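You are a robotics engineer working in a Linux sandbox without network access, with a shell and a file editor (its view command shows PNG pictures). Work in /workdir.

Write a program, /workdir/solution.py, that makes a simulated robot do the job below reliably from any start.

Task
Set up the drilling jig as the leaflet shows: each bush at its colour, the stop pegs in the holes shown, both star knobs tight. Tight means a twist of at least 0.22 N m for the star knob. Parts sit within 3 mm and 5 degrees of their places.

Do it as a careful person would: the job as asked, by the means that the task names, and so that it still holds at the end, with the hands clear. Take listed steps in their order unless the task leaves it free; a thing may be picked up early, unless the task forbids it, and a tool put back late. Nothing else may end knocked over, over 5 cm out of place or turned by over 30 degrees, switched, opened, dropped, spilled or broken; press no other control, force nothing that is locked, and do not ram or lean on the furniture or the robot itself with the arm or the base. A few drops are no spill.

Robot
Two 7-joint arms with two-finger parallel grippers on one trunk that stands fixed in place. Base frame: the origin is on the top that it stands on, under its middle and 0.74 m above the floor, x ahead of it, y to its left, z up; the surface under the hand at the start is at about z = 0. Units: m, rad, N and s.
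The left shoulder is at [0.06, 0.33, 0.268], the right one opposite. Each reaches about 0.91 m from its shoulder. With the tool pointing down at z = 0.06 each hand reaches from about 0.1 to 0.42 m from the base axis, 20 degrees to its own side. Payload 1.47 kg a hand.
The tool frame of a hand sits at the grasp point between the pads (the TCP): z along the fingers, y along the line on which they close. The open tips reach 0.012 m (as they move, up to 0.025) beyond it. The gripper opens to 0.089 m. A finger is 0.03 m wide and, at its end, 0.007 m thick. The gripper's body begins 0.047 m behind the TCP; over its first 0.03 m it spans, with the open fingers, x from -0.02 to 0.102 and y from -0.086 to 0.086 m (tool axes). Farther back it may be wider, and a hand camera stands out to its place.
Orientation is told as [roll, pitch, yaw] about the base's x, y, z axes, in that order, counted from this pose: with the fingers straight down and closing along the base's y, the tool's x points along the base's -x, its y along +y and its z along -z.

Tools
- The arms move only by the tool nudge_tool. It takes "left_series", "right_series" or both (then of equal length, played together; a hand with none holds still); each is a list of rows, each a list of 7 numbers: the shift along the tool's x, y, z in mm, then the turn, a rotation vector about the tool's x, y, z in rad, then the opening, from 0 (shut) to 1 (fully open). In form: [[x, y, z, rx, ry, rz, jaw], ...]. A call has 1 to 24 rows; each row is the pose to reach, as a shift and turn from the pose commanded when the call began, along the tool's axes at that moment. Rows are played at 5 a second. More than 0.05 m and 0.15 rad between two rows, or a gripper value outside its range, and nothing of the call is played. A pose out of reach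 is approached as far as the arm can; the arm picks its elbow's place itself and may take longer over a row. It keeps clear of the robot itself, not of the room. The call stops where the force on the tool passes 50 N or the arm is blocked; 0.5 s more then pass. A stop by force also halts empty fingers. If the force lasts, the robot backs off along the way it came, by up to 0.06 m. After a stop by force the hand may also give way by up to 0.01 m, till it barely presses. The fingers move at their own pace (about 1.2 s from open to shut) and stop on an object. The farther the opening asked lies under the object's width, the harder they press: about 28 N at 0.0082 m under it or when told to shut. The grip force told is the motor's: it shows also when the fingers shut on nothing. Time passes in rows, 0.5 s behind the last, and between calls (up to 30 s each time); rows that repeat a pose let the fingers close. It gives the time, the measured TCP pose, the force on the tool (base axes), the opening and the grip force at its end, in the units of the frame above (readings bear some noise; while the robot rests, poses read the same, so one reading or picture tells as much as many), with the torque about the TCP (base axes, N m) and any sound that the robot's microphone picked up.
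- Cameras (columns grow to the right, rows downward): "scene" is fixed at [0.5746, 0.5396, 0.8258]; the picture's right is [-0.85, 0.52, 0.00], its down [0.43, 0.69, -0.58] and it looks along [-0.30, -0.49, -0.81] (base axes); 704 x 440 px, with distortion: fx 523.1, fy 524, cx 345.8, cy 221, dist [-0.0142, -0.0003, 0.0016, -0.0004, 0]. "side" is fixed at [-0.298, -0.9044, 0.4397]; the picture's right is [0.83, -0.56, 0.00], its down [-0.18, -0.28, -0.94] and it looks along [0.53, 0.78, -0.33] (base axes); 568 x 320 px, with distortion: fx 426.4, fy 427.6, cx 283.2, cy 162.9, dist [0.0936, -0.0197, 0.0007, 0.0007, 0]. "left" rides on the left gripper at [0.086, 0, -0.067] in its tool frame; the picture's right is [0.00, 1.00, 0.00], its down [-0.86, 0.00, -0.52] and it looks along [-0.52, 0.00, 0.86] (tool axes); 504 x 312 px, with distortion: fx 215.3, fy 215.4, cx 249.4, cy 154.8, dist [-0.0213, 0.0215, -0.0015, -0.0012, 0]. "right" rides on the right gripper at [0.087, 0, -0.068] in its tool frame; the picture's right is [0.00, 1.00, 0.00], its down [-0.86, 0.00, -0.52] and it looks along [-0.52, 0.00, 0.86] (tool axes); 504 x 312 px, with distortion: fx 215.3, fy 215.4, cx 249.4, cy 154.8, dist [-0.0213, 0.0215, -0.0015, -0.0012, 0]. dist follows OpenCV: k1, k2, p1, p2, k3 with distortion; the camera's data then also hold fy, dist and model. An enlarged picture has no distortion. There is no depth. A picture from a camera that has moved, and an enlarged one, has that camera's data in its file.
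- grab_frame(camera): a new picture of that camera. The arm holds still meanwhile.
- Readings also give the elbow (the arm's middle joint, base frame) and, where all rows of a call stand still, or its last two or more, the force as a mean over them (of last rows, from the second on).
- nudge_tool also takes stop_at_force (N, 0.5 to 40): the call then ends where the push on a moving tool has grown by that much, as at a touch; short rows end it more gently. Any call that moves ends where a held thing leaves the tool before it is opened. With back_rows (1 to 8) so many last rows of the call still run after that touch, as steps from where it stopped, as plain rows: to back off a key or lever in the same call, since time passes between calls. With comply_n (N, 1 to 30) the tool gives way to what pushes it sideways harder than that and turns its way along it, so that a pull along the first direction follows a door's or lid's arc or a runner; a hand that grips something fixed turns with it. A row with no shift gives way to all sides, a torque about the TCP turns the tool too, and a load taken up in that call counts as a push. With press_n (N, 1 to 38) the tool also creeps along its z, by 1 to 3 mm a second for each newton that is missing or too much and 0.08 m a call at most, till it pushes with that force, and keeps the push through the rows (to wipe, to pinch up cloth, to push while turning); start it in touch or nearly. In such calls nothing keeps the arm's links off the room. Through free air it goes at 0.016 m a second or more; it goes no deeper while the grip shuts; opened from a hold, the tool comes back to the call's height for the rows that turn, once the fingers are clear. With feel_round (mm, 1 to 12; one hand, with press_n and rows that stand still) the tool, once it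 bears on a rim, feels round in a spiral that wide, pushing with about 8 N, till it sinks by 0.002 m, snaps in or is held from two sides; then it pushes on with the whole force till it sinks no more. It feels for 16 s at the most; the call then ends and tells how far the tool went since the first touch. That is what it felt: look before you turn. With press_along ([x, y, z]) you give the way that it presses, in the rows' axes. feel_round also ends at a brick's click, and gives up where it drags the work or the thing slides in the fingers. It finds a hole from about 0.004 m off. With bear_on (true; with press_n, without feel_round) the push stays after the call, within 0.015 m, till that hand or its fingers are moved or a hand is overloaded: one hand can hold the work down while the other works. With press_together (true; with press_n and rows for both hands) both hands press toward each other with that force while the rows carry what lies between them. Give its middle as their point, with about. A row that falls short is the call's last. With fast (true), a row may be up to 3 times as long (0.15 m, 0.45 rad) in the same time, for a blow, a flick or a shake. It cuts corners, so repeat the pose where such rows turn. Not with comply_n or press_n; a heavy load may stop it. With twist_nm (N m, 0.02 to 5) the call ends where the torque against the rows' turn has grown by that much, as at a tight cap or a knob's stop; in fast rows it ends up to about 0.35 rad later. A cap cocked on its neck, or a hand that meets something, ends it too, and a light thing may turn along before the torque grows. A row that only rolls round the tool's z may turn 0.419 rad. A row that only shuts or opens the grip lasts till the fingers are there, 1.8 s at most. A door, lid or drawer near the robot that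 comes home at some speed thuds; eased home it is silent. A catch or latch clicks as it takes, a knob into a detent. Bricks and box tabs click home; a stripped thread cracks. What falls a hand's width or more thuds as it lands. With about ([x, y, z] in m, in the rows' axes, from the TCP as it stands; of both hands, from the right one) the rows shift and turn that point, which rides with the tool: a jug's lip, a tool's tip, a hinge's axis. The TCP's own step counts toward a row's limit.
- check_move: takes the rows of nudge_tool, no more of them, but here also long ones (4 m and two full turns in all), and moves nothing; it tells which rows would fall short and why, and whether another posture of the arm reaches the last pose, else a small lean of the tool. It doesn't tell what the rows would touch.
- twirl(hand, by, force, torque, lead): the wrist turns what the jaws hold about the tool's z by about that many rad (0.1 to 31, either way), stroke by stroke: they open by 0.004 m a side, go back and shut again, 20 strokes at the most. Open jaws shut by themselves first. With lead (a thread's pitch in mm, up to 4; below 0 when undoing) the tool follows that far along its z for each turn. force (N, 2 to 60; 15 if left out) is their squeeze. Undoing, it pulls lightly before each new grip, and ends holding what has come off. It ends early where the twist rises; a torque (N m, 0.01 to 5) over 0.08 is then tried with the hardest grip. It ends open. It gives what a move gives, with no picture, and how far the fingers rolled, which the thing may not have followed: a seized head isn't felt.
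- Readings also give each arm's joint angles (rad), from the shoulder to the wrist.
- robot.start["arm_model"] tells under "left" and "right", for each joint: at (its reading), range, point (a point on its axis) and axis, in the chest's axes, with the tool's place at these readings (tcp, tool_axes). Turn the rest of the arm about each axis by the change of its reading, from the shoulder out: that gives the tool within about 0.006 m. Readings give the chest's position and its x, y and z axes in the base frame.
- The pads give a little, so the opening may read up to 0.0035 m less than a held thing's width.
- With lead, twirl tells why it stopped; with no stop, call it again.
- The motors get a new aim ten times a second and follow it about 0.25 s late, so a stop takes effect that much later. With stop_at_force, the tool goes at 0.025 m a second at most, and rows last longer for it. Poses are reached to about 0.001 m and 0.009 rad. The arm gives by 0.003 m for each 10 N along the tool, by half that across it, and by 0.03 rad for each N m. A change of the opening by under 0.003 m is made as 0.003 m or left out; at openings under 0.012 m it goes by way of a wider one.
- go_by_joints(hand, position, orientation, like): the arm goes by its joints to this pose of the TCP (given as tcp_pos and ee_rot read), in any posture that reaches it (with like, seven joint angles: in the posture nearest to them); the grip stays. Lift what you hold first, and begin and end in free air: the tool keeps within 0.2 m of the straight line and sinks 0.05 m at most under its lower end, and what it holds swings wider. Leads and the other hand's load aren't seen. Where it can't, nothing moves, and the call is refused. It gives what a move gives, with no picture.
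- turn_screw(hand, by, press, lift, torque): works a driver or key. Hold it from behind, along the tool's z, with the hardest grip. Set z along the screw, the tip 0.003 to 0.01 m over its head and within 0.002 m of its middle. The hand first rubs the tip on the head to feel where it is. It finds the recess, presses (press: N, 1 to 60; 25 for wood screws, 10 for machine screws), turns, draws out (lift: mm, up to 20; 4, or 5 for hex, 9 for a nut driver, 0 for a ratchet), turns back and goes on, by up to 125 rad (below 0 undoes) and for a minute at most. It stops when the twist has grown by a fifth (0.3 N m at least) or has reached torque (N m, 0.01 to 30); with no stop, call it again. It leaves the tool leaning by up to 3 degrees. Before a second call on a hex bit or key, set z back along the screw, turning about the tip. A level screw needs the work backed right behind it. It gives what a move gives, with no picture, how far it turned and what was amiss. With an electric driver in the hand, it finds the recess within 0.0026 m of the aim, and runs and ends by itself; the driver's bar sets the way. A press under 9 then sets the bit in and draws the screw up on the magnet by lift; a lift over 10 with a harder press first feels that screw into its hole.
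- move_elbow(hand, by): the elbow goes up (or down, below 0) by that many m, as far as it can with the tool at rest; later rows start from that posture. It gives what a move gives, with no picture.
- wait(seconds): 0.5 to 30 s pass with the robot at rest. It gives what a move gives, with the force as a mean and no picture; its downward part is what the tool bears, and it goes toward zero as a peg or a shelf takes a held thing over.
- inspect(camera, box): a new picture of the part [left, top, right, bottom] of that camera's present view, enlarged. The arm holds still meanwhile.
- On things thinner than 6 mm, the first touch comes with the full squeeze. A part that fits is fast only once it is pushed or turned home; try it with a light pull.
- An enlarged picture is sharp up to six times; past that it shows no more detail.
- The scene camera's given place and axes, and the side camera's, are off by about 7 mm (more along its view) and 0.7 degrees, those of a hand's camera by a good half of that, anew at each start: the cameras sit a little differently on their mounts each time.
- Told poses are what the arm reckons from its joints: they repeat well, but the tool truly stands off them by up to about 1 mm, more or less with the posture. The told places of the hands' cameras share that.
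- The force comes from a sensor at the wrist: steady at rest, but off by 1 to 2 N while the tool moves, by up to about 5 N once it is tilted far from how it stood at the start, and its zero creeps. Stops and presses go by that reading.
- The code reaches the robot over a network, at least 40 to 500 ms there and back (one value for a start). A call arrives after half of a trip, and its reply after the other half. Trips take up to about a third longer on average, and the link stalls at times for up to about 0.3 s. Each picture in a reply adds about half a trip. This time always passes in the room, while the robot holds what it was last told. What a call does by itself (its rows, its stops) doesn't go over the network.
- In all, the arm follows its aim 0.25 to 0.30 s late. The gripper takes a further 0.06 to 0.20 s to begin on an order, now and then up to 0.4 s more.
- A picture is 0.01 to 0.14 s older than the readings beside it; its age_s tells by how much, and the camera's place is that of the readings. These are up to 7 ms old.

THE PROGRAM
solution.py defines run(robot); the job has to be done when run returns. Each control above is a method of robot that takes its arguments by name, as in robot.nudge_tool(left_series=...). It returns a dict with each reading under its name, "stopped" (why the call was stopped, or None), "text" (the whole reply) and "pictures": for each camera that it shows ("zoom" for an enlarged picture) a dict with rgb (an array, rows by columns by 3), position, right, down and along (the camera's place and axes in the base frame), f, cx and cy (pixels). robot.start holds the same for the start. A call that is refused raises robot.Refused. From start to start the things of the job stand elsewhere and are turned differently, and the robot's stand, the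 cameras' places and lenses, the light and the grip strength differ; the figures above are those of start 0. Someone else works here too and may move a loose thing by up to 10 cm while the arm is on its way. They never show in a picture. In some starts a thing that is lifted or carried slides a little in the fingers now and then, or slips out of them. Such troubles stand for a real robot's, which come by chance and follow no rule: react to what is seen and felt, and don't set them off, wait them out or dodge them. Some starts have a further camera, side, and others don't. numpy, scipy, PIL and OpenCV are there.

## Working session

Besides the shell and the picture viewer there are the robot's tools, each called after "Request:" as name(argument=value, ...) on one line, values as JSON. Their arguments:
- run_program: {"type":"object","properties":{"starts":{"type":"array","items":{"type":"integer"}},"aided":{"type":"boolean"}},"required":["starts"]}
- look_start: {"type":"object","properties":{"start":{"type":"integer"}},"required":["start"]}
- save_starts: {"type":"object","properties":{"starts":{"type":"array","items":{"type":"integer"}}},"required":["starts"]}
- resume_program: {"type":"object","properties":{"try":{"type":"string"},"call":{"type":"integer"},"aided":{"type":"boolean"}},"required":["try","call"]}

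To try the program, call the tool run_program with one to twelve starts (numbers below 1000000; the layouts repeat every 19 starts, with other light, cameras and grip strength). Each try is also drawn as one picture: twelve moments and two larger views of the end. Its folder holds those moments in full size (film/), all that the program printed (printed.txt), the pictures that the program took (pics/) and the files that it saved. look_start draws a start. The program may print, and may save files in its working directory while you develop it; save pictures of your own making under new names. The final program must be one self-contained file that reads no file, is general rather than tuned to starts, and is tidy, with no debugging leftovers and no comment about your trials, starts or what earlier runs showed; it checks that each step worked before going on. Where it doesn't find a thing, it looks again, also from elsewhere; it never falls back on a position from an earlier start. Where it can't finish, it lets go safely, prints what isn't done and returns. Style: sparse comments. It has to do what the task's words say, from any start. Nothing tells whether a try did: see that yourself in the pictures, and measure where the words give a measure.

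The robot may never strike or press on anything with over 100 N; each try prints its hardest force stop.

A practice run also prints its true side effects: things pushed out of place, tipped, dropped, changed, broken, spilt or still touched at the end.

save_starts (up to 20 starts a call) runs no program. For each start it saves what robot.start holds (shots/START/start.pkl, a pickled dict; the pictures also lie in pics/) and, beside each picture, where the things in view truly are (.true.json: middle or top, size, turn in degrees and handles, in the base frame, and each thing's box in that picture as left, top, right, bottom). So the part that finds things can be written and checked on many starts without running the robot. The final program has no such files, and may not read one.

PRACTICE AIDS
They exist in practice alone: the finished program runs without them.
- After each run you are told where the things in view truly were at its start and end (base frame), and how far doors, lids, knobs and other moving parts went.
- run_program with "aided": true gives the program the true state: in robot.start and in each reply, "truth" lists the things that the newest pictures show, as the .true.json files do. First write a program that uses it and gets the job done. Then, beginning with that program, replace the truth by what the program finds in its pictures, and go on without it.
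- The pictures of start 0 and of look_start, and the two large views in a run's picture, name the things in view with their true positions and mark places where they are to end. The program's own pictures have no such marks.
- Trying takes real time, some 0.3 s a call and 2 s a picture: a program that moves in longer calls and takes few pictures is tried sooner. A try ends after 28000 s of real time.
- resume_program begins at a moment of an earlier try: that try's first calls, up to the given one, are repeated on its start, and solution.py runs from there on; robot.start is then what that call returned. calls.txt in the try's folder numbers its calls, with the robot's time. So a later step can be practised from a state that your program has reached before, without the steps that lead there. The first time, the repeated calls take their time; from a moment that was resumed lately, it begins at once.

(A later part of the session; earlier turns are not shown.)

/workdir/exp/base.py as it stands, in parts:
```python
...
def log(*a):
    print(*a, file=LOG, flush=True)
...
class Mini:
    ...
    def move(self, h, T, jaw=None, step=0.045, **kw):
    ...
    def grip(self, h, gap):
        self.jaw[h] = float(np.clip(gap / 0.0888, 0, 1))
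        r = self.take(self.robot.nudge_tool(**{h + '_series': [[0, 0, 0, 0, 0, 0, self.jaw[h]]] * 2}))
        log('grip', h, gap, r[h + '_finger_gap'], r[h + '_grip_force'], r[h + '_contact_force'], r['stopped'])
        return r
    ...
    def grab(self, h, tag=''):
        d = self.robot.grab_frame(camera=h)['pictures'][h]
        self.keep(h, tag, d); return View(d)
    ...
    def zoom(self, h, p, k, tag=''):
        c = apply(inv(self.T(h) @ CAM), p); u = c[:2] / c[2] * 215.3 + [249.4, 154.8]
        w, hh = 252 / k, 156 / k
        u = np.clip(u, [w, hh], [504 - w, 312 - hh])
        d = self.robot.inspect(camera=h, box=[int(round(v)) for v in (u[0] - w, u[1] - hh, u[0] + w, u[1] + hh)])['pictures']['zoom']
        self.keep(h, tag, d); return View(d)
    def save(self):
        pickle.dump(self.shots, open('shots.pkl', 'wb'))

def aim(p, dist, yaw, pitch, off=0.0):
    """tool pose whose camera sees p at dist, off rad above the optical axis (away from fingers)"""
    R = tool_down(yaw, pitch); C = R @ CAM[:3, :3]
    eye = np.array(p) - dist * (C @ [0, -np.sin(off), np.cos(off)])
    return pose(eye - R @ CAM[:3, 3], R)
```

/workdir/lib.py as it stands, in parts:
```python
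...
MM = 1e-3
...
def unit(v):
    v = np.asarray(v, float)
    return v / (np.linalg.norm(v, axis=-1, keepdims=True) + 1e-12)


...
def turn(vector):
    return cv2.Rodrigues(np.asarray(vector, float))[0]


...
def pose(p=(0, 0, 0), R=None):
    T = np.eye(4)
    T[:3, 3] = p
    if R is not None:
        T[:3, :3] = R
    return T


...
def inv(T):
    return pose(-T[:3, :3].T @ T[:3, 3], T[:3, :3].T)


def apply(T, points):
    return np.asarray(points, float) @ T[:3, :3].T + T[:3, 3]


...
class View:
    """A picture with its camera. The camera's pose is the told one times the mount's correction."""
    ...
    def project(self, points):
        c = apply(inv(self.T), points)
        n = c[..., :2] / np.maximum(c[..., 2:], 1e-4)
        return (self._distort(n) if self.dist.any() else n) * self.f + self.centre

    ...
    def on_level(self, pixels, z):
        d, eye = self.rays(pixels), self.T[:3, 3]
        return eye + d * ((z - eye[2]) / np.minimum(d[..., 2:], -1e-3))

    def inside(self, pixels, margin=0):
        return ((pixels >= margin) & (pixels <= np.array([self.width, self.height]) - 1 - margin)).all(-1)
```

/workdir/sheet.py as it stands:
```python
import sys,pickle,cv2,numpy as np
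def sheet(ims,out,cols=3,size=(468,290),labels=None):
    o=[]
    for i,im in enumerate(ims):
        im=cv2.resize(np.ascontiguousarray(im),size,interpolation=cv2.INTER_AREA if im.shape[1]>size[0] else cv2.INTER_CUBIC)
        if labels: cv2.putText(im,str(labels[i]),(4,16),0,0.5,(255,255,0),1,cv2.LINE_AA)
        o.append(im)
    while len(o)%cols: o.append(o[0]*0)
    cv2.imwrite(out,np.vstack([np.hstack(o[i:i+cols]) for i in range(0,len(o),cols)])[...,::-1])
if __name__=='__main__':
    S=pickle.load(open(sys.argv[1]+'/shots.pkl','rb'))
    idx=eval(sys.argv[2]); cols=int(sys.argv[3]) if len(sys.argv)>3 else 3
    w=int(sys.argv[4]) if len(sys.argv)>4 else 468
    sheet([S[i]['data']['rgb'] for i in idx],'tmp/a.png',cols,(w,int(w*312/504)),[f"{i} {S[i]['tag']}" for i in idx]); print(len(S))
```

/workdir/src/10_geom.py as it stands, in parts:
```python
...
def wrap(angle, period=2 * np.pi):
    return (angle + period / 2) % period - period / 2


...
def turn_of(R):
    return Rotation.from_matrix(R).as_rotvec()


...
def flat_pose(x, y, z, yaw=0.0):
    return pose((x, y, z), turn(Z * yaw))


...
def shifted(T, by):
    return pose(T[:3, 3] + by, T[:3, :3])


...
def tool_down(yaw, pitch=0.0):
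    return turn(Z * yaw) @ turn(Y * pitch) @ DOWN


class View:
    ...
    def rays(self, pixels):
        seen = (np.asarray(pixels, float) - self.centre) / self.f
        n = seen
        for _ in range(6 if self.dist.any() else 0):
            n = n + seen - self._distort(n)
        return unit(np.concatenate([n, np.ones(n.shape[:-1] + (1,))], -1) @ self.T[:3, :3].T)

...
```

View /workdir/tmp/a.png

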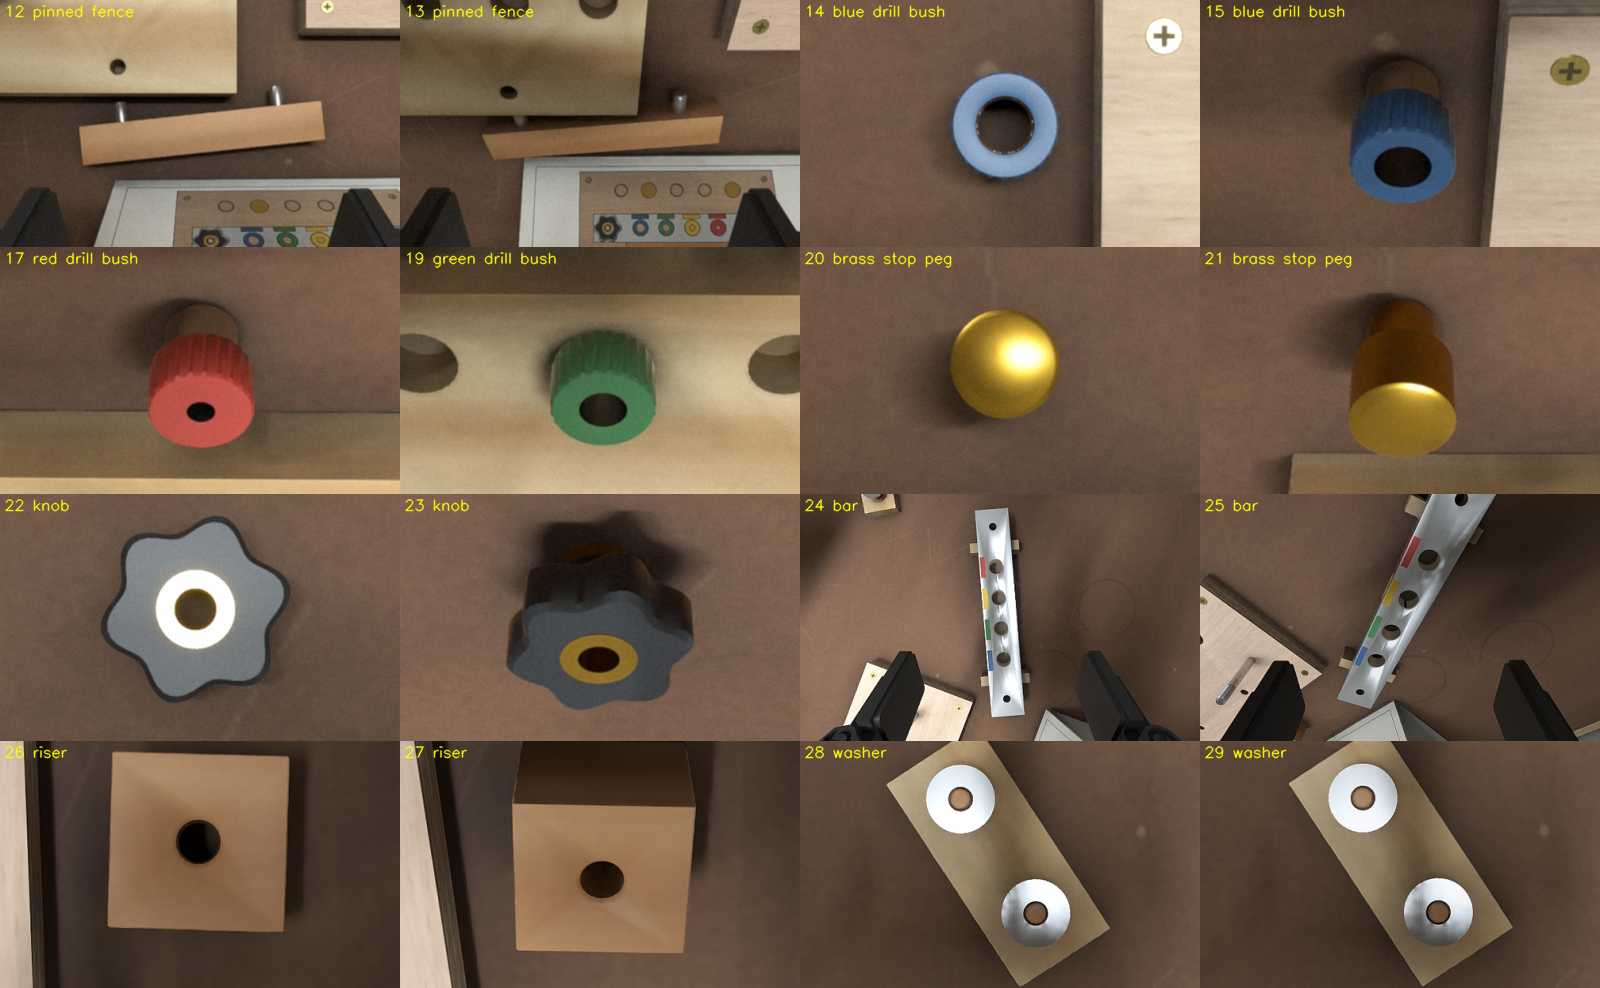

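```bash
cd /workdir; cat > src/12_solids.py <<'EOF'
class Solid:
    """A box, or a cylinder along its z (round)."""

    def __init__(self, T, half, round=False):
        self.T, self.half, self.round = T, np.asarray(half, float), round

    def moved(self, T):
        return Solid(T @ self.T, self.half, self.round)

    def distance(self, points):
        p = (points - self.T[:3, 3]) @ self.T[:3, :3]
        if self.round:
            d = np.stack([np.hypot(p[..., 0], p[..., 1]), np.abs(p[..., 2])], -1) - self.half[1:]
        else:
            d = np.abs(p) - self.half
        return np.linalg.norm(np.maximum(d, 0), axis=-1) + np.minimum(d.max(-1), 0)

    def hides(self, eye, points, grow=0.0):
        back = inv(self.T)
        o = apply(back, eye)
        d = apply(back, points) - o
        d[np.abs(d) < 1e-9] = 1e-9
        half = self.half + grow
        a, b = (-half - o) / d, (half - o) / d
        enter, leave = np.minimum(a, b).max(-1), np.maximum(a, b).min(-1)
        if self.round:
            dd = (d[..., :2] ** 2).sum(-1)
            mid = -(d[..., :2] @ o[:2]) / dd
            room = mid ** 2 - (o[:2] @ o[:2] - half[0] ** 2) / dd
            span = np.where(room > 0, np.sqrt(np.abs(room)), -1)
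            enter, leave = np.maximum(enter, mid - span), np.minimum(leave, mid + span)
        return (enter < leave) & (enter < 1) & (leave > 0)

    def surface(self, step):
        along = [np.linspace(-h, h, max(2, int(2 * h / step) + 2)) for h in self.half]
        if self.round:
            angles = np.linspace(0, 2 * np.pi, max(10, int(6.3 * self.half[0] / step)), endpoint=False)
            rim = self.half[0] * np.column_stack([np.cos(angles), np.sin(angles)])
            p = np.array([[*xy, z] for z in along[2] for xy in rim] + [[0, 0, z] for z in along[2][[0, -1]]])
        else:
            p = np.stack(np.meshgrid(*along), -1).reshape(-1, 3)
            p = p[(np.abs(p) > self.half - 1e-9).any(1)]
        return apply(self.T, p)


def box(x, y, z):
    """A box from its three ranges in mm."""
    r = np.array([x, y, z], float) * MM
    return Solid(pose(r.mean(1)), np.abs(r[:, 1] - r[:, 0]) / 2)


def rod(radius, z, at=(0, 0)):
    """An upright cylinder, in mm."""
    return Solid(pose(np.array([*at, (z[0] + z[1]) / 2]) * MM), np.array([radius, radius, (z[1] - z[0]) / 2]) * MM, True)


def outline(corners, step, dark=0, closed=True):
    """Edge samples (point, tangent, dark) along a polygon in mm; dark is 1 where its inside is the darker side."""
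    c = np.array(corners, float) * MM
    rows = []
    for a, b in zip(c, np.roll(c, -1, 0) if closed else c[1:]):
        n = max(1, round(np.linalg.norm(b - a) / (step * MM)))
        rows += [[*(a + (b - a) * (i + 0.5) / n), *unit(b - a), dark] for i in range(n)]
    return np.array(rows)


def ring(radius, z, at=(0, 0), dark=0, n=36):
    a = (np.arange(n) + 0.5) * 2 * np.pi / n
    c, s = np.cos(a), np.sin(a)
    return np.column_stack([(at[0] + radius * c) * MM, (at[1] + radius * s) * MM, np.full(n, z * MM),
                            -s, c, np.zeros(n), np.full(n, dark)])


def frame(half_x, half_y, z, step, dark=0):
    return outline([(-half_x, -half_y, z), (half_x, -half_y, z), (half_x, half_y, z), (-half_x, half_y, z)], step, dark)


def posts(half_x, half_y, z, step):
    return np.vstack([outline([(i * half_x, j * half_y, z[0]), (i * half_x, j * half_y, z[1])], step, closed=False)
                      for i in (-1, 1) for j in (-1, 1)])


class Shape:
    """A part's solids and visible edges in its own frame; barrels are rods whose outlines show."""

    def __init__(self, solids, edges, barrels=()):
        self.solids, self.edges, self.barrels = solids, np.vstack(edges), barrels

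    def seen_from(self, eye):
        rows = [self.edges]
        for b in self.barrels:
            to_eye, r = (eye - b.T[:3, 3])[:2], b.half[0]
            if np.linalg.norm(to_eye) > 3 * r:
                swing = np.arccos(r / np.linalg.norm(to_eye))
                for a in np.arctan2(to_eye[1], to_eye[0]) + np.array([-swing, swing]):
                    rows.append([[*(b.T[:3, 3] + [r * np.cos(a), r * np.sin(a), z]), 0, 0, 1, 0]
                                 for z in np.linspace(-0.8, 0.8, 7) * b.half[2]])
        rows = np.vstack(rows)
        for s in self.solids:
            rows = rows[~s.hides(eye, rows[:, :3], -0.15 * MM)]
        return rows
EOF
cat > src/30_fit.py <<'EOF'
# ---------------------------------------------------------------- fitting shapes to edges

def sample(image, pixels):
    p = np.asarray(pixels, np.float32)
    flat = p.reshape(-1, 2)
    pad = -len(flat) % 1024 + 1024
    grid = np.vstack([flat, np.zeros((pad, 2), np.float32)]).reshape(-1, 1024, 2)
    out = cv2.remap(image, grid, None, cv2.INTER_LINEAR, borderMode=cv2.BORDER_REPLICATE)
    return out.reshape(-1, *image.shape[2:])[:len(flat)].reshape(p.shape[:-1] + image.shape[2:])


def smooth_of(view):
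    if not hasattr(view, 'smooth'):
        view.smooth = cv2.GaussianBlur(view.rgb.astype(np.float32), (0, 0), 0.8)
    return view.smooth


def visible_edges(view, shape, T, screens=()):
    """Points in the part's frame, their pixels, the normals (toward a polygon's inside) and the dark sides."""
    eye = view.T[:3, 3]
    rows = shape.seen_from(apply(inv(T), eye))
    points = apply(T, rows[:, :3])
    pixels = view.project(points)
    keep = view.inside(pixels, 3) & ((points - eye) @ view.T[:3, 2] > 0.02)
    for s in (*screens, *getattr(view, 'screens', ())):
        keep &= ~s.hides(eye, points, 0.6 * MM)
    tangent = unit(view.project(points + rows[:, 3:6] @ T[:3, :3].T * 1e-4) - pixels)
    normal = np.column_stack([tangent[:, 1], -tangent[:, 0]])
    return rows[keep, :3], pixels[keep], normal[keep], rows[keep, 6]


def edge_profiles(view, pixels, normal, dark, reach):
    """Edge strength along each normal, at half-pixel offsets."""
    offsets = np.arange(-int(2 * reach) - 1, int(2 * reach) + 2) * 0.5
    line = pixels[:, None] + np.r_[offsets[0] - 1, offsets[0] - 0.5, offsets, offsets[-1] + 0.5,
                                   offsets[-1] + 1][:, None] * normal[:, None]
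    side = np.column_stack([-normal[:, 1], normal[:, 0]])[:, None]
    colour = sum(sample(smooth_of(view), line + k * side) for k in (-1.2, 0, 1.2)) / 3
    step = colour[:, 4:] - colour[:, :-4]
    strength = np.linalg.norm(step, axis=-1) / np.sqrt(colour.mean(-1).mean(-1, keepdims=True) + 20)
    strength[step.sum(-1) * dark[:, None] > 0] *= 0.2
    return offsets, strength


def match_edges(view, pixels, normal, dark, reach):
    """Offset of the best edge along each normal, and a weight for it."""
    offsets, s = edge_profiles(view, pixels, normal, dark, reach)
    peaks = (s[:, 1:-1] >= s[:, :-2]) & (s[:, 1:-1] > s[:, 2:])
    merit = np.sqrt(s[:, 1:-1]) * peaks * np.exp(-0.7 * (offsets[1:-1] / reach) ** 2)
    i, n = merit.argmax(1) + 1, np.arange(len(s))
    a, b, c = s[n, i - 1], s[n, i], s[n, i + 1]
    offset = offsets[i] + 0.5 * np.clip(0.5 * (a - c) / np.minimum(a - 2 * b + c, -1e-6), -1, 1)
    return offset, np.clip((b - 0.35) / 1.0, 0, 1) * (merit.max(1) > 0)


def moved_by(T, d):
    return pose(T[:3, 3] + d[:3], turn(d[3:]) @ T[:3, :3])


def scale_at(view, point):
    """Pixels per metre."""
    return view.f[0] / max((point - view.T[:3, 3]) @ view.T[:3, 2], 0.03)


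def fit(views, shape, T, slack, reach, screens=(), axes=np.eye(3)):
    """Refines a pose. slack: its prior spread in mm and degrees along the given axes; reach: search width in m.

    Returns the pose and the share of the visible edges that were found where it puts them."""
    slack = np.array(slack, float) * ([MM] * 3 + [np.pi / 180] * 3)
    basis = np.kron(np.eye(2), axes)[:, slack > 0] * slack[slack > 0]
    x = np.zeros(basis.shape[1])
    for shrink in (1, 0.7, 0.45, 0.25, 0.12, 0, 0):
        found = []
        for view in views:
            now = moved_by(T, basis @ x)
            points, pixels, normal, dark = visible_edges(view, shape, now, screens)
            if len(points):
                width = np.clip(reach * shrink * scale_at(view, now[:3, 3]), 2.0, 60)
                offset, weight = match_edges(view, pixels, normal, dark, width)
                found.append((view, points, pixels + offset[:, None] * normal, normal, weight, np.full(len(points), width)))
        if not found:
            return T, 0.0
        weight, width = (np.concatenate([f[k] for f in found]) for k in (4, 5))

        def misses(x):
            now = moved_by(T, basis @ x)
            return np.concatenate([((v.project(apply(now, p)) - u) * n).sum(1) for v, p, u, n, _, _ in found])

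        r = misses(x)
        J = np.column_stack([(misses(x + e * 1e-3) - r) / 1e-3 for e in np.eye(len(x))])
        step = np.zeros(len(x))
        for soft in (0.6, 0.4, 0.3, 0.25, 0.25):
            w = weight / (1 + ((r + J @ step) / (soft * width)) ** 2) ** 2 / (0.4 * width + 0.7) ** 2
            step = -np.linalg.solve(J.T @ (J * w[:, None]) + np.eye(len(x)), J.T @ (w * r) + x)
        x = x + step
    hits = weight * np.exp(-0.5 * ((r + J @ step) / 1.0) ** 2)
    return moved_by(T, basis @ x), float(hits.sum() / max(len(hits), 20))
EOF
./mk; cat > dev.py <<'EOF'
import pickle, sys, time, json, glob
from lib import *
from sheet import sheet
np.set_printoptions(precision=3, suppress=True, linewidth=200)
def load(run): return pickle.load(open(glob.glob(f'runs/{run:03d}_*/shots.pkl')[0],'rb'))
def draw(view, items, k=1, screens=()):
    im=cv2.resize(view.rgb,None,fx=k,fy=k,interpolation=cv2.INTER_CUBIC)
    for shape,T in items:
        p,u,n,d=visible_edges(view,shape,T,screens)
        for a in (u+0.5)*k-0.5: cv2.circle(im,(int(a[0]*16),int(a[1]*16)),16,(0,255,0),-1,cv2.LINE_AA,4)
    return im
def ortho(view,z,x0,x1,y0,y1,res,T=np.eye(4)):
    xs=np.arange(x1,x0,-res); ys=np.arange(y1,y0,-res)
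    P=np.stack([*np.meshgrid(xs,ys,indexing='ij'),np.full((len(xs),len(ys)),z)],-1)
    P=apply(T,P)
    u=view.project(P); ok=view.inside(u)&((P-view.T[:3,3])@view.T[:3,2]>0)
    return sample(view.rgb,u)*ok[...,None].astype(np.uint8)
EOF
cat > t1.py <<'EOF'
from dev import *
S=load(4)
v=View(S[1]['data'])
k=504/468
for name,u in dict(c1=(559,82),c2=(896,84),c3=(559,249),h1=(631,116),h2=(679,116),h5=(823,117),f1=(667,203),f2=(786,204),s1=(606,180),s2=(846,180),sc=(574,97)).items():
    print(name,v.on_level(np.array([(u[0]-468)*k,u[1]*k]),0.018)*1e3)
EOF
python3 t1.py
```

```text
323 solution.py
c1 [283.036  10.469  18.   ]
c2 [284.628 291.948  18.   ]
c3 [422.729  10.17   18.   ]
h1 [311.401  70.558  18.   ]
h2 [311.392 110.665  18.   ]
h5 [312.199 231.014  18.   ]
f1 [384.163 100.611  18.   ]
f2 [384.989 200.201  18.   ]
s1 [364.913  49.598  18.   ]
s2 [364.882 250.375  18.   ]
sc [295.549  22.969  18.   ]
```

```bash
cd /workdir; cat >> dev.py <<'EOF'

def finger_solids(gap):
    h=gap/2*1e3; tip=np.sqrt(55**2-(h-9)**2)-29.9
    return [box((-16,16),(s*h,s*(h+9)),(tip-25,tip+0.5)) for s in(-1,1)]+[box((-16,16),(s*h,s*(h+22)),(tip-70,tip-25)) for s in(-1,1)]
def sview(s,mount=None):
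    v=View(s['data'],mount); v.screens=[b.moved(s['T'][s['hand']]) for b in finger_solids(s['gap'][s['hand']])]; return v
def ba(views,make,dims,T,free_mount,free_pose=(1,1,1,1,1,1),reaches=(14,8,4,2,2),pervw=False,verbose=True):
    """make(dims)->Shape with static edges only; dims dict mm"""
    keys=list(dims); d0=np.array([dims[k] for k in keys],float); M0=views[0].mount.copy()
    x=np.zeros(12+len(keys))
    def st(x):
        M=M0@pose(x[:3]*1e-3,turn(x[3:6]*1e-3)); 
        for v in views: v.mount=M
        return make(dict(zip(keys,d0+x[12:]))), moved_by(T,x[6:12]*1e-3), M
    pw=np.r_[np.full(6,0.02 if free_mount else 1e3),np.where(np.array(free_pose)>0,0.02,1e3),np.full(len(keys),0.05)]
    for reach in reaches:
        sh,Tn,M=st(x); obs=[]
        for v in views:
            p,u,n,dk=visible_edges(v,sh,Tn)
            idx=np.array([np.argmin(np.abs(sh.edges[:,:3]-a).sum(1)) for a in p],int)
            if len(p)==0: continue
            o,w=match_edges(v,u,n,dk,reach); obs.append((v,idx,u+o[:,None]*n,n,w))
        def res(x,split=False):
            sh,Tn,M=st(x)
            r=[((v.project(apply(Tn,sh.edges[i,:3]))-u)*n).sum(1)*w for v,i,u,n,w in obs]
            return r if split else np.r_[np.concatenate(r),x*pw]
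        x=least_squares(res,x,loss='cauchy',f_scale=reach/4,max_nfev=12).x
    r=res(x,True); sh,Tn,M=st(x)
    if verbose:
        print('mount',M[:3,3]*1e3,np.degrees(turn_of(M[:3,:3])),'pose',Tn[:3,3]*1e3,np.degrees(turn_of(Tn[:3,:3])))
        print({k:round(float(v),2) for k,v in zip(keys,d0+x[12:])}); print('mad',np.array([np.median(np.abs(a)) for a in r]))
    return sh,Tn,M
EOF
cat > t1.py <<'EOF'
from dev import *
S=load(4)
V=[sview(s) for s in S[1:12]]
def make(d):
    z=18
    e=[outline([(-d['hx'],-d['hy'],z),(d['hx'],-d['hy'],z),(d['hx'],d['hy'],z),(-d['hx'],d['hy'],z)],1e3)[:0]]
    rows=[]
    for s in(-1,1):
        for t in np.linspace(-.95,.95,30): rows.append([s*d['hx']*MM,t*d['hy']*MM,z*MM,0,s,0,-1])
        for t in np.linspace(-.95,.95,16): rows.append([t*d['hx']*MM,s*d['hy']*MM,z*MM,-s,0,0,-1])
    e=[np.array(rows)]+[ring(d['pr'],z,(d['px'],i*d['pp']),1,20) for i in range(-2,3)]+[ring(d['fr'],z,(d['fx'],i*d['fy']),1,16) for i in(-1,1)]
    return Shape([box((-70,70),(-140,140),(0,18))]+[rod(4,(18,85),(12,i*100)) for i in(-1,1)],e)
dims=dict(hx=70,hy=140,pr=8.2,px=-42,pp=40,fr=4.2,fx=31.5,fy=50)
T=flat_pose(0.353,0.1505,0)
sh,T,M=ba(V,make,dims,T,True,reaches=(25,14,8,4,2,2))
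pickle.dump((T,M),open('tmp/cal4.pkl','wb'))
for v in V:
    T2,sc=fit([v],sh,T,(2,2,2,0,0,1),1.5e-3); D=inv(T)@T2; print(D[:3,3]*1e3,np.degrees(turn_of(D[:3,:3])),round(sc,2))
sheet([draw(v,[(sh,T)]) for v in V[:1]+V[4:5]+V[7:8]+V[9:10]],'tmp/a.png',2,(504,312))
EOF
time python3 t1.py
```

```text
mount [-0.966  0.143  0.476] [-0.211  0.178  0.085] pose [354.792 150.332   0.291] [ 0.146 -0.467 -0.196]
{'hx': 70.29, 'hy': 140.43, 'pr': 8.06, 'px': -41.95, 'pp': 39.99, 'fr': 3.94, 'fx': 31.89, 'fy': 49.91}
mad [0.13  0.17  0.228 0.245 0.257 0.287 0.438 0.382 0.311 0.429 0.32 ]
[-0.081 -0.035  0.083] [-0.    -0.    -0.035] 0.99
[ 0.103  0.001 -0.112] [0.    0.    0.047] 0.97
[-0.27   0.014 -0.011] [0.    0.    0.053] 0.98
[-0.194  0.156  0.187] [0.    0.    0.014] 0.98
[0.095 0.136 0.098] [-0.    -0.    -0.037] 0.96
[-0.156  0.207 -0.192] [0.    0.    0.036] 0.94
[0.101 0.08  0.533] [0.001 0.    0.067] 0.98
[ 0.177 -0.091 -0.08 ] [-0.   -0.   -0.06] 0.95
[ 0.134  0.054 -0.329] [-0.    -0.    -0.013] 0.95
[-0.671 -0.521  0.855] [0.001 0.    0.122] 0.83
[-0.36   0.128 -0.213] [0.003 0.001 0.409] 0.99
real	0m1.271s
user	0m2.176s
sys	0m0.092s
```

```bash
cd /workdir; cat > t2.py <<'EOF'
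from dev import *
S=load(4); T,M=pickle.load(open('tmp/cal4.pkl','rb'))
V=[sview(s,M) for s in S]
exec(open('t1.py').read().split('V=[sview(s) for s in S[1:12]]')[1].split('T=flat')[0])
sh=make(dict(hx=70.2,hy=140.3,pr=8.06,px=-42,pp=40,fr=3.95,fx=32,fy=50))
for v in V[1:7]:
    T2,sc=fit([v],sh,T,(3,3,3,2,2,1),1.5e-3); print(T2[:3,3]*1e3,np.degrees(turn_of(T2[:3,:3])),round(sc,2))
print('stud')
def stud(d): return Shape([],[ring(d['r'],d['z'],(d['x'],i*d['y']),0,20) for i in(-1,1)])
def tri(vs,us):
    A=np.zeros((3,3));b=np.zeros(3)
    for v,u in zip(vs,us):
        d=v.rays(np.array(u,float));P=np.eye(3)-np.outer(d,d);A+=P;b+=P@v.T[:3,3]
    return np.linalg.solve(A,b)
k=504/468
def px(i,x,y): return ((x-468*(i%3)+.5)*k-.5,(y-289*(i//3)+.5)*312/289-.5)
print(apply(inv(T),tri([V[i] for i in(1,2,6,7,4)],[px(1,587,184),px(2,1066,198),px(6,351,702),px(7,804,768),px(4,737,540)]))*1e3)
print(apply(inv(T),tri([V[i] for i in(1,2,6,10,3)],[px(1,875,184),px(2,1329,199),px(6,57,689),px(10,765,1145),px(3,399,353)]))*1e3)
ims=[]
def bush(d): return Shape([rod(10.5,(13.5,26.5))],[ring(d['r'],26.5),ring(d['b'],26.5,dark=1),ring(d['r2'],d['z2']),ring(d['r3'],0)])
for i,(x,y,z,b) in ((14,(317,-10,0,6)),(16,(352,-150,0,3)),(18,(398,-175,8.5,5))):
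    s,Tn,_=ba(V[i:i+2],bush,dict(r=11,b=b,r2=11,z2=13.5,r3=7.8),flat_pose(x*MM,y*MM,z*MM),False,(1,1,1,0,0,0),(16,8,4,3,2)); ims+=[draw(V[i+1],[(s,Tn)])]
def peg(d): return Shape([rod(10.5,(14,32))],[ring(d['r'],32),ring(d['r2'],d['z2']),ring(d['r3'],0)])
s,Tn,_=ba(V[20:22],peg,dict(r=11,r2=11,z2=14,r3=7.8),flat_pose(.335,-.249,0),False,(1,1,1,0,0,0),(16,8,4,3,2)); ims+=[draw(V[21],[(s,Tn)])]
def knob(d):
    a=np.linspace(0,2*np.pi,72,endpoint=False); r=d['r']+d['a']*np.cos(6*a)+d['a2']*np.cos(12*a)
    return Shape([],[outline(np.c_[r*np.cos(a),r*np.sin(a),a*0+d['z']],99),ring(d['ri'],25),ring(d['b'],25,dark=1)])
s,Tn,_=ba(V[22:24],knob,dict(r=18,a=2,a2=0,z=24,ri=8.2,b=4.3),flat_pose(.145,.067,0,np.radians(106)),False,(1,1,1,0,0,1),(16,8,4,3,2)); ims+=[draw(V[22],[(s,Tn)]),draw(V[23],[(s,Tn)])]
V=[sview(s) for s in S]
def riser(d): return Shape([],[frame(d['h'],d['h'],30,4),ring(d['b'],30,dark=1)])
s,Tn,_=ba(V[26:28],riser,dict(h=18,b=4.5),flat_pose(.462,.172,0,np.radians(176)),False,(1,1,1,0,0,1),(22,16,8,4,3,2)); ims+=[draw(V[27],[(s,Tn)])]
def washer(d): return Shape([],[ring(d['r'],25),ring(d['b'],25,dark=1)])
s,Tn,_=ba(V[28:29],washer,dict(r=12,b=4.3),flat_pose(.194,.532,0),False,(1,1,0,0,0,0),(16,8,4,3,2)); ims+=[draw(V[28],[(s,Tn)])]
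sheet(ims,'tmp/a.png',4,(400,248))
B=flat_pose(.417,.406,0.02,np.radians(-64+90))
o=np.hstack([ortho(V[i],.014,-.04,.04,-.13,.13,0.00025,B) for i in(24,)]); 
F=flat_pose(.484,-.054,0,np.radians(6))
o2=ortho(sview(S[12],M),.018,-.04,.04,-.13,.13,0.00025,F)
a=cv2.imread('tmp/a.png'); o=np.vstack([o,o2])[...,::-1]
cv2.imwrite('tmp/a.png',np.vstack([a,np.pad(o,((0,0),(0,a.shape[1]-o.shape[1]),(0,0)))]))
EOF
python3 t2.py
```

```text
[354.709 150.29    0.469] [ 0.285 -0.435 -0.231] 0.98
[354.93  150.288   0.309] [ 0.319 -0.653 -0.147] 0.98
[354.575 150.35    0.346] [ 0.059 -0.735 -0.156] 0.98
[354.593 150.425   0.531] [-0.093 -0.376 -0.187] 0.97
[354.809 150.399   0.316] [-0.229  0.01  -0.183] 0.96
[354.567 150.536   0.181] [-0.087  0.191 -0.177] 0.97
stud
[  10.486 -100.692   70.108]
[  9.921 100.247  72.546]
mount [-0.966  0.143  0.476] [-0.211  0.178  0.085] pose [317.05   -9.945   0.373] [ 0. -0.  0.]
{'r': 10.52, 'b': 5.99, 'r2': 11.09, 'z2': 14.27, 'r3': 7.12}
mad [0.191 0.712]
mount [-0.966  0.143  0.476] [-0.211  0.178  0.085] pose [ 351.781 -149.862    0.143] [ 0. -0.  0.]
{'r': 10.51, 'b': 2.85, 'r2': 11.12, 'z2': 14.41, 'r3': 7.99}
mad [0.208 0.438]
mount [-0.966  0.143  0.476] [-0.211  0.178  0.085] pose [ 398.124 -174.844    8.698] [ 0. -0. -0.]
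{'r': 10.47, 'b': 4.97, 'r2': 11.1, 'z2': 13.84, 'r3': 9.49}
mad [0.151 0.295]
mount [-0.966  0.143  0.476] [-0.211  0.178  0.085] pose [ 335.036 -249.019   -1.268] [ 0.  0. -0.]
{'r': 11.01, 'r2': 11.84, 'z2': 16.53, 'r3': 7.07}
mad [0.224 0.402]
mount [-0.966  0.143  0.476] [-0.211  0.178  0.085] pose [144.712  67.539   0.643] [ -0.      0.    105.673]
{'r': 16.71, 'a': 1.83, 'a2': -0.01, 'z': 24.75, 'ri': 8.1, 'b': 4.25}
mad [0.138 0.299]
mount [ 0.  0. -0.] [-0.  0.  0.] pose [461.79  175.817  -2.299] [  0.      0.    176.609]
{'h': 18.0, 'b': 4.52}
mad [0.137 0.495]
mount [-0.  0.  0.] [-0. -0. -0.] pose [194.211 535.998   0.   ] [ 0. -0.  0.]
{'r': 11.89, 'b': 4.27}
mad [0.046]
```

View /workdir/tmp/a.png

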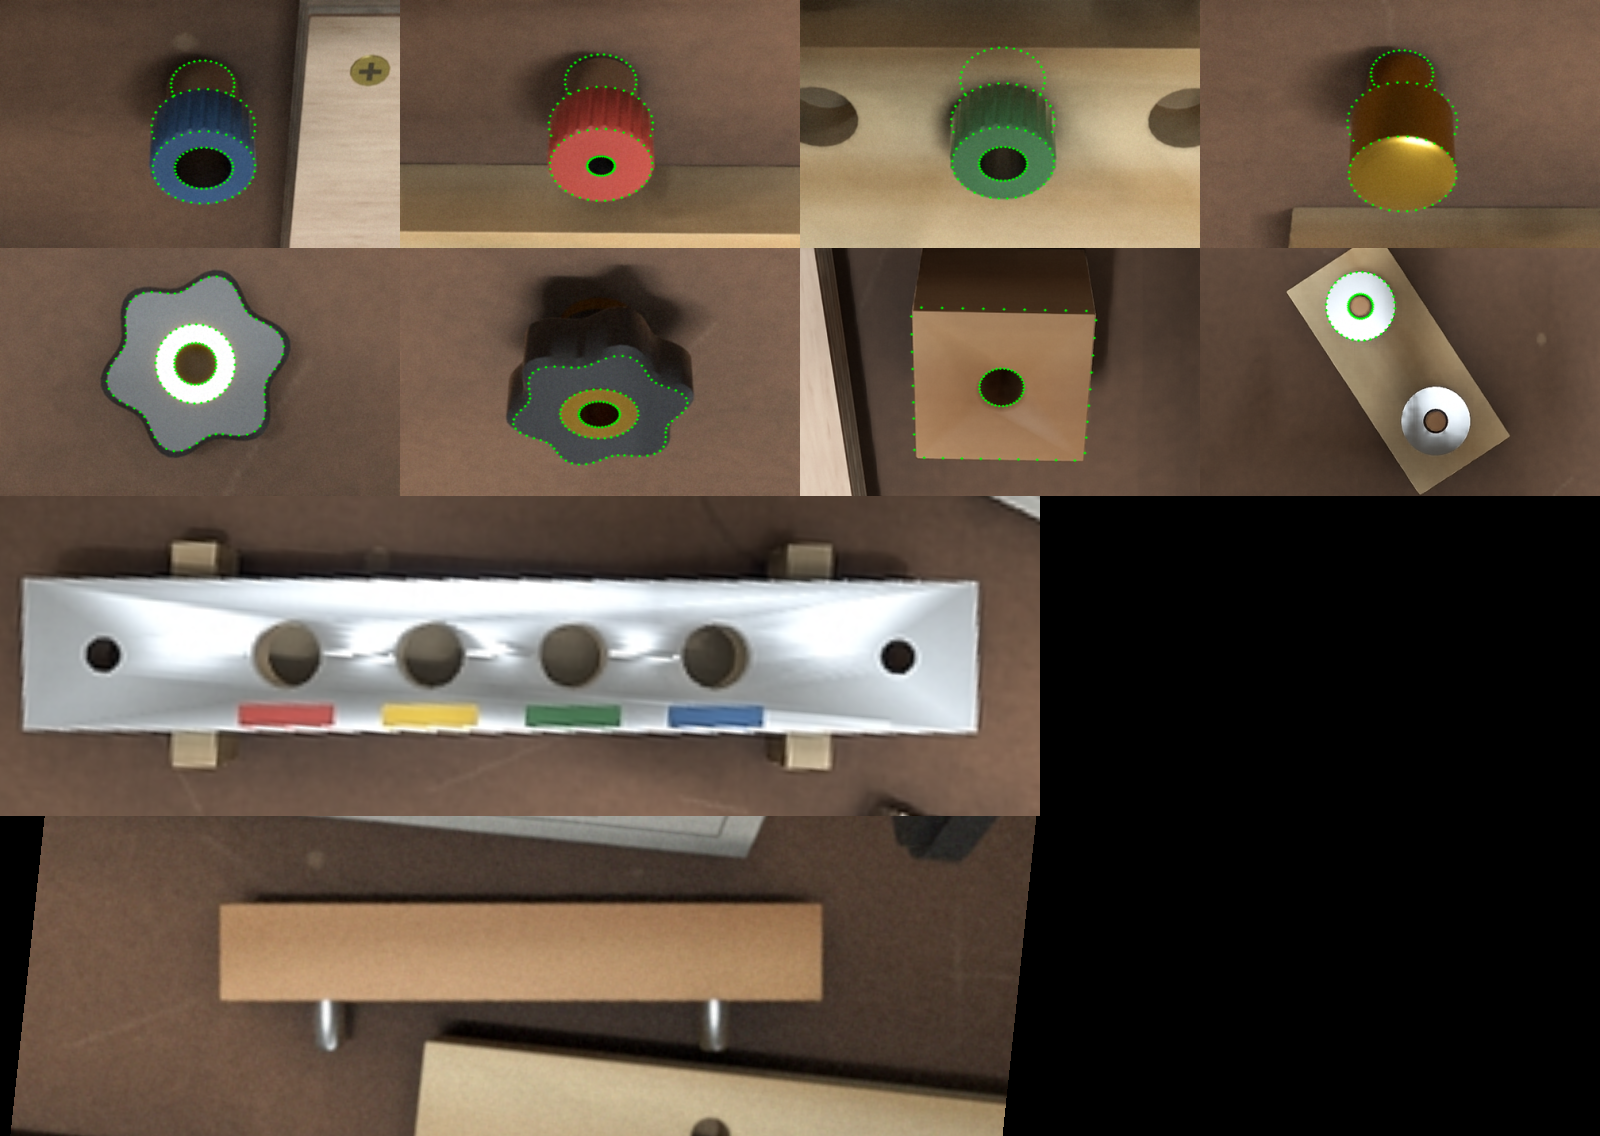

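```bash
cd /workdir
python3 -c "
import json,glob
s=set()
for f in glob.glob('shots/*/pics/*.true.json'):
    for t in json.load(open(f))['things']:
        if not t['tilt']: s.add((t['name'],tuple(t['size'])))
for a in sorted(s): print(a)
"
cat > src/20_chain.py <<'EOF'
# ---------------------------------------------------------------- kinematics

class Chain:
    """One arm's joints, from the robot's own description."""

    def __init__(self, model, chest):
        self.at, self.limits = np.array(model['at']), np.array(model['range'])
        self.points, self.axes = apply(chest, model['point']), unit(model['axis']) @ chest[:3, :3].T
        u, _, vt = np.linalg.svd(np.array(model['tool_axes']).T)
        self.tool = chest @ pose(model['tcp'], u @ vt)
        self.base = self.points[0] * [1, 1, 0]

    def forward(self, q):
        R, t = np.eye(3), np.zeros(3)
        points, axes = np.empty((7, 3)), np.empty((7, 3))
        for i in range(7):
            points[i], axes[i] = R @ self.points[i] + t, R @ self.axes[i]
            R = R @ turn(self.axes[i] * (q[i] - self.at[i]))
            t = points[i] - R @ self.points[i]
        return pose(t, R) @ self.tool, points, axes

    def solve(self, T, q, swing=None, steps=40):
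        """Joint angles for a pose, reached from q; swing is the wish for the third joint. None if there are none."""
        q = np.array(q, float)
        for i in range(steps):
            now, points, axes = self.forward(q)
            miss = np.r_[T[:3, 3] - now[:3, 3], 0.25 * cv2.Rodrigues(T[:3, :3] @ now[:3, :3].T)[0].ravel()]
            J = np.vstack([np.cross(axes, now[:3, 3] - points).T, 0.25 * axes.T])
            back = J.T @ np.linalg.inv(J @ J.T + 2e-5 * np.eye(6))
            step = back @ miss
            if swing is not None and i < steps - 8:
                free = (np.eye(7) - back @ J)[2]
                step += free * (swing - q[2] - step[2]) / (free[2] + 0.02)
            if np.linalg.norm(miss) < 3e-4 and np.abs(step).max() < 0.01:
                return q
            q += step * min(1, 0.4 / np.abs(step).max())
        return None

    def margin(self, q):
        return np.minimum(q - self.limits[:, 0], self.limits[:, 1] - q)

    def posture(self, T, swing=0.0, flipped=False):
        """An elbow-up posture for a pose, or None."""
        wrist = T[:3, 3] - 0.247 * T[:3, 2] - self.base
        heading = np.arctan2(wrist[1], wrist[0]) * self.axes[0, 2]
        far = np.clip(np.hypot(*wrist[:2]) / 0.7, 0, 1)
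        q = np.array([heading - swing, 1.8 * far - 1.0, swing, 3.3 - 2.3 * far, 0, 1.0, 0])
        if flipped:
            q[4:6] = np.pi, -0.6
        q[6] = np.sign(self.axes[6] @ self.tool[:3, 2]) * np.arctan2(*(self.forward(q)[0][:3, :3].T @ T[:3, 0])[1::-1])
        q = self.solve(T, q, swing)
        if q is None:
            return None
        q[[0, 2, 4, 6]] = wrap(q[[0, 2, 4, 6]])
        return q if self.margin(q).min() > 0.0 else None
EOF
./mk; cat > t3.py <<'EOF'
from dev import *
s=pickle.load(open('shots/17/start.pkl','rb'))
ch=pose(s['chest position'],np.array(s['chest axes']).T)
for h in('left','right'):
    c=Chain(s['arm_model'][h],ch)
    print(c.forward(s[h+'_joint angles'])[0][:3,3],s[h+'_tcp_pos'])
    T,P,A=c.forward(np.zeros(7)); print(P-c.base,A,T[:3,3]-c.base)
    sg=1 if h=='left' else -1
    for r in(0.09,0.12,0.16,0.2,0.25,0.4,0.6,0.7):
        t=time.time()
        Tt=pose(c.base+[r,0,0.04],tool_down(np.pi))
        print(r,[c.posture(Tt,sw,fl) for sw,fl in((0,False),(0.6,False),(0.3,True))],round(time.time()-t,3))
    break
EOF
python3 t3.py
```

```text
('bar rest', (0.176, 0.06, 0.02))
('blue drill bush', (0.022, 0.022, 0.026))
('brass stop peg', (0.022, 0.022, 0.032))
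('bush holder', (0.244, 0.088, 0.022))
('green drill bush', (0.022, 0.022, 0.026))
('guide bar', (0.24, 0.038, 0.014))
('leaflet', (0.42, 0.193, 0.265))
('pinned fence', (0.15, 0.018, 0.037))
('red drill bush', (0.022, 0.022, 0.026))
('riser block', (0.036, 0.036, 0.03))
('star knob', (0.04, 0.035, 0.025))
('washer holder', (0.09, 0.04, 0.026))
('wide washer', (0.024, 0.024, 0.002))
('yellow drill bush', (0.022, 0.022, 0.026))
380 solution.py
[0.482 0.338 0.283] [0.4818, 0.3382, 0.2826]
[[ 0.     0.     0.268]
 [ 0.     0.     0.268]
 [ 0.    -0.     0.561]
 [ 0.053 -0.     0.561]
 [-0.025 -0.     0.904]
 [-0.025 -0.     0.904]
 [-0.101 -0.     1.001]] [[ 0.  0. -1.]
 [-0.  1.  0.]
 [ 0.  0. -1.]
 [-0.  1.  0.]
 [ 0.  0. -1.]
 [-0.  1.  0.]
 [-0.  0. -1.]] [-0.101 -0.     1.15 ]
0.09 [None, None, array([-0.494, -0.392,  0.301,  3.061, -2.889, -0.47 ,  2.7  ])] 0.012
0.12 [None, None, array([-0.404, -0.255,  0.301,  2.953, -2.965, -0.439,  2.868])] 0.012
0.16 [None, None, None] 0.002
0.2 [None, None, None] 0.002
0.25 [array([ 0.   , -0.322,  0.   ,  3.02 ,  0.   ,  0.444, -0.   ]), array([-0.465, -0.365,  0.6  ,  3.004,  0.448,  0.484, -0.298]), array([-0.269,  0.15 ,  0.3  ,  2.5  ,  3.049, -0.5  , -3.033])] 0.002
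0.4 [array([ 0.   ,  0.14 ,  0.   ,  2.505,  0.   ,  0.496, -0.   ]), array([-0.621,  0.172,  0.6  ,  2.502, -0.2  ,  0.506,  0.147]), array([-0.218,  0.544,  0.3  ,  1.906,  2.909, -0.726, -2.926])] 0.002
0.6 [array([ 0.   ,  0.666,  0.   ,  1.664, -0.   ,  0.812, -0.   ]), array([-0.486,  0.771,  0.6  ,  1.641, -0.528,  0.897,  0.319]), None] 0.007
0.7 [array([ 0.   ,  1.064,  0.   ,  0.953, -0.   ,  1.125,  0.   ]), array([-0.282,  1.149,  0.6  ,  0.928, -0.584,  1.205,  0.223]), None] 0.007
```

```bash
cd /workdir; python3 - <<'EOF'
s=open('src/20_chain.py').read()
s=s.replace('''    def solve(self, T, q, swing=None, steps=40):
        """Joint angles for a pose, reached from q; swing is the wish for the third joint. None if there are none."""''','''    def solve(self, T, q, wish=None, steps=40):
        """Joint angles for a pose, reached from q, or None. wish: a joint and the angle that it should have."""''')
s=s.replace('''            if swing is not None and i < steps - 8:
                free = (np.eye(7) - back @ J)[2]
                step += free * (swing - q[2] - step[2]) / (free[2] + 0.02)''','''            if wish is not None and i < steps - 8:
                j, angle = wish
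                free = (np.eye(7) - back @ J)[j]
                step += free * (angle - q[j] - step[j]) / (free[j] + 0.02)''')
s=s.replace('''    def posture(self, T, swing=0.0, flipped=False):
        """An elbow-up posture for a pose, or None."""''','''    def posture(self, T, twist=0.0):
        """An elbow-up posture for a pose, or None. A twisted forearm brings the hand nearer to its own base."""''')
s=s.replace('''        q = np.array([heading - swing, 1.8 * far - 1.0, swing, 3.3 - 2.3 * far, 0, 1.0, 0])
        if flipped:
            q[4:6] = np.pi, -0.6
''','''        q = np.array([heading, 1.8 * far - 0.7, 0, 3.3 - 2.3 * far, twist, 0.6 * np.cos(twist), 0])
''')
s=s.replace("q = self.solve(T, q, swing)","q = self.solve(T, q, (4, twist) if twist else (2, 0.0))")
open('src/20_chain.py','w').write(s)
EOF
cat > exp/e2.py <<'EOF'
def run(robot):
    m = Mini(robot); s = robot.start
    ch = pose(s['chest position'], np.array(s['chest axes']).T)
    C = {h: Chain(s['arm_model'][h], ch) for h in m.jaw}
    def jgo(h, T, tw=0):
        q = C[h].posture(T, tw); log('want', q)
        return None if q is None else m.jgo(h, T, q)
    def chk(h, Ts):
        T0 = m.T(h); rows = []
        for T in Ts:
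            D = inv(T0) @ T; rows.append([float(v) for v in (*(D[:3, 3] * 1e3), *turn_of(D[:3, :3]), m.jaw[h])])
        return robot.check_move(**{h + '_series': rows})['text']
    m.move('right', shifted(m.T('right'), [0, 0, 0.05]), 0.55)
    G = pose((0.28, -0.1, 0.22), tool_down(np.pi))
    jgo('right', G)
    for gap in (0.03, 0.055):
        m.grip('right', gap)
        p = G[:3, 3] + [0, 0, 0.05]
        jgo('left', aim(p, 0.33, -np.pi / 2 , -1.03 + 0.15)); m.zoom('left', p, 1.6, 'side')
        m.zoom('left', G[:3, 3], 3.5, 'side')
        m.move('right', pose(G[:3, 3], tool_down(-np.pi / 2)))
        m.zoom('left', p, 1.6, 'front'); m.zoom('left', G[:3, 3], 3.5, 'front')
        m.grab('right', 'own')
        m.move('right', G)
    m.save()
    jgo('left', pose((0.3, 0.4, 0.3), tool_down(np.pi)))
    m.grip('right', 0.05)
    az = np.radians(-52); d = np.array([np.cos(az), np.sin(az), 0]); b = C['right'].base
    def P(r, z, lean=0, dyaw=0):
        R = turn(np.cross(Z, d) * lean) @ tool_down(az + np.pi + dyaw)
        return pose(b + d * r + Z * z, R)
    jgo('right', P(0.3, 0.2))
    for lean in (0, 0.3, 0.6):
        for r in (0.2, 0.15, 0.12, 0.093):
            log('std', lean, r, chk('right', [P(0.25, 0.15, lean), P(r, 0.12, lean), P(r, 0.04, lean)]))
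    for tw in (1.5, 2.2, 2.8, -2.2):
        for dy in (0, np.sign(tw) * 0.8, -np.sign(tw) * 0.8):
            if jgo('right', P(0.2, 0.18, 0, dy), tw) is None: continue
            for lean in (0, 0.25):
                for r in (0.15, 0.12, 0.105, 0.093):
                    log('tw', tw, dy, lean, r, chk('right', [P(r, 0.1, lean, dy), P(r, 0.04, lean, dy)]))
            break
EOF
./mk exp/base.py exp/e2.py
```

```text
491 solution.py
```

Request:
run_program(starts=[1])

```text
start 1: the program ran to its end; ended at 42 s after 44 calls; force stops 0; side effects: none; picture: runs/005_start1/film.png
truly, at the start (base frame, m): pinned fence middle [0.361, -0.116, 0.009], turned 104.0 degrees; red drill bush middle [0.216, -0.32, 0.013], turned -106.0 degrees; yellow drill bush middle [0.209, -0.175, 0.013], turned 61.0 degrees; green drill bush middle [0.393, -0.382, 0.01], turned 76.0 degrees; blue drill bush middle [0.24, -0.226, 0.013], turned -179.0 degrees; guide bar middle [0.298, 0.298, 0.027], turned -91.0 degrees; riser block middle [0.16, 0.258, 0.015], turned 119.0 degrees; wide washer middle [0.215, 0.392, 0.023], turned -84.0 degrees; brass stop peg middle [0.2, -0.492, 0.016], turned -174.0 degrees; riser block middle [0.112, 0.012, 0.015], turned 78.0 degrees; wide washer middle [0.22, 0.344, 0.023], turned -84.0 degrees; brass stop peg middle [0.227, -0.448, 0.016], turned -68.0 degrees; star knob middle [0.104, -0.116, 0.013], turned 169.0 degrees; star knob middle [0.117, -0.404, 0.013], turned 89.0 degrees; leaflet middle [0.519, -0.024, 0.133], turned -88.0 degrees; bar rest middle [0.298, 0.298, 0.01], turned -91.0 degrees
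truly, at the end (base frame, m): pinned fence middle [0.361, -0.116, 0.009], turned 104.0 degrees; red drill bush middle [0.216, -0.32, 0.013], turned -106.0 degrees; yellow drill bush middle [0.209, -0.175, 0.013], turned 61.0 degrees; green drill bush middle [0.393, -0.382, 0.01], turned 76.0 degrees; blue drill bush middle [0.24, -0.226, 0.013], turned -179.0 degrees; guide bar middle [0.298, 0.298, 0.027], turned -91.0 degrees; riser block middle [0.16, 0.258, 0.015], turned 119.0 degrees; brass stop peg middle [0.2, -0.492, 0.016], turned -174.0 degrees; riser block middle [0.112, 0.012, 0.015], turned 78.0 degrees; brass stop peg middle [0.227, -0.448, 0.016], turned -68.0 degrees; star knob middle [0.104, -0.116, 0.013], turned 169.0 degrees; star knob middle [0.117, -0.404, 0.013], turned 89.0 degrees; bush holder middle [0.322, -0.305, 0.011], turned -90.0 degrees; washer holder middle [0.218, 0.368, 0.013], turned -84.0 degrees; bar rest middle [0.298, 0.298, 0.01], turned -91.0 degrees; drill paste tin middle [0.555, 0.54, 0.03], turned -80.0 degrees
```

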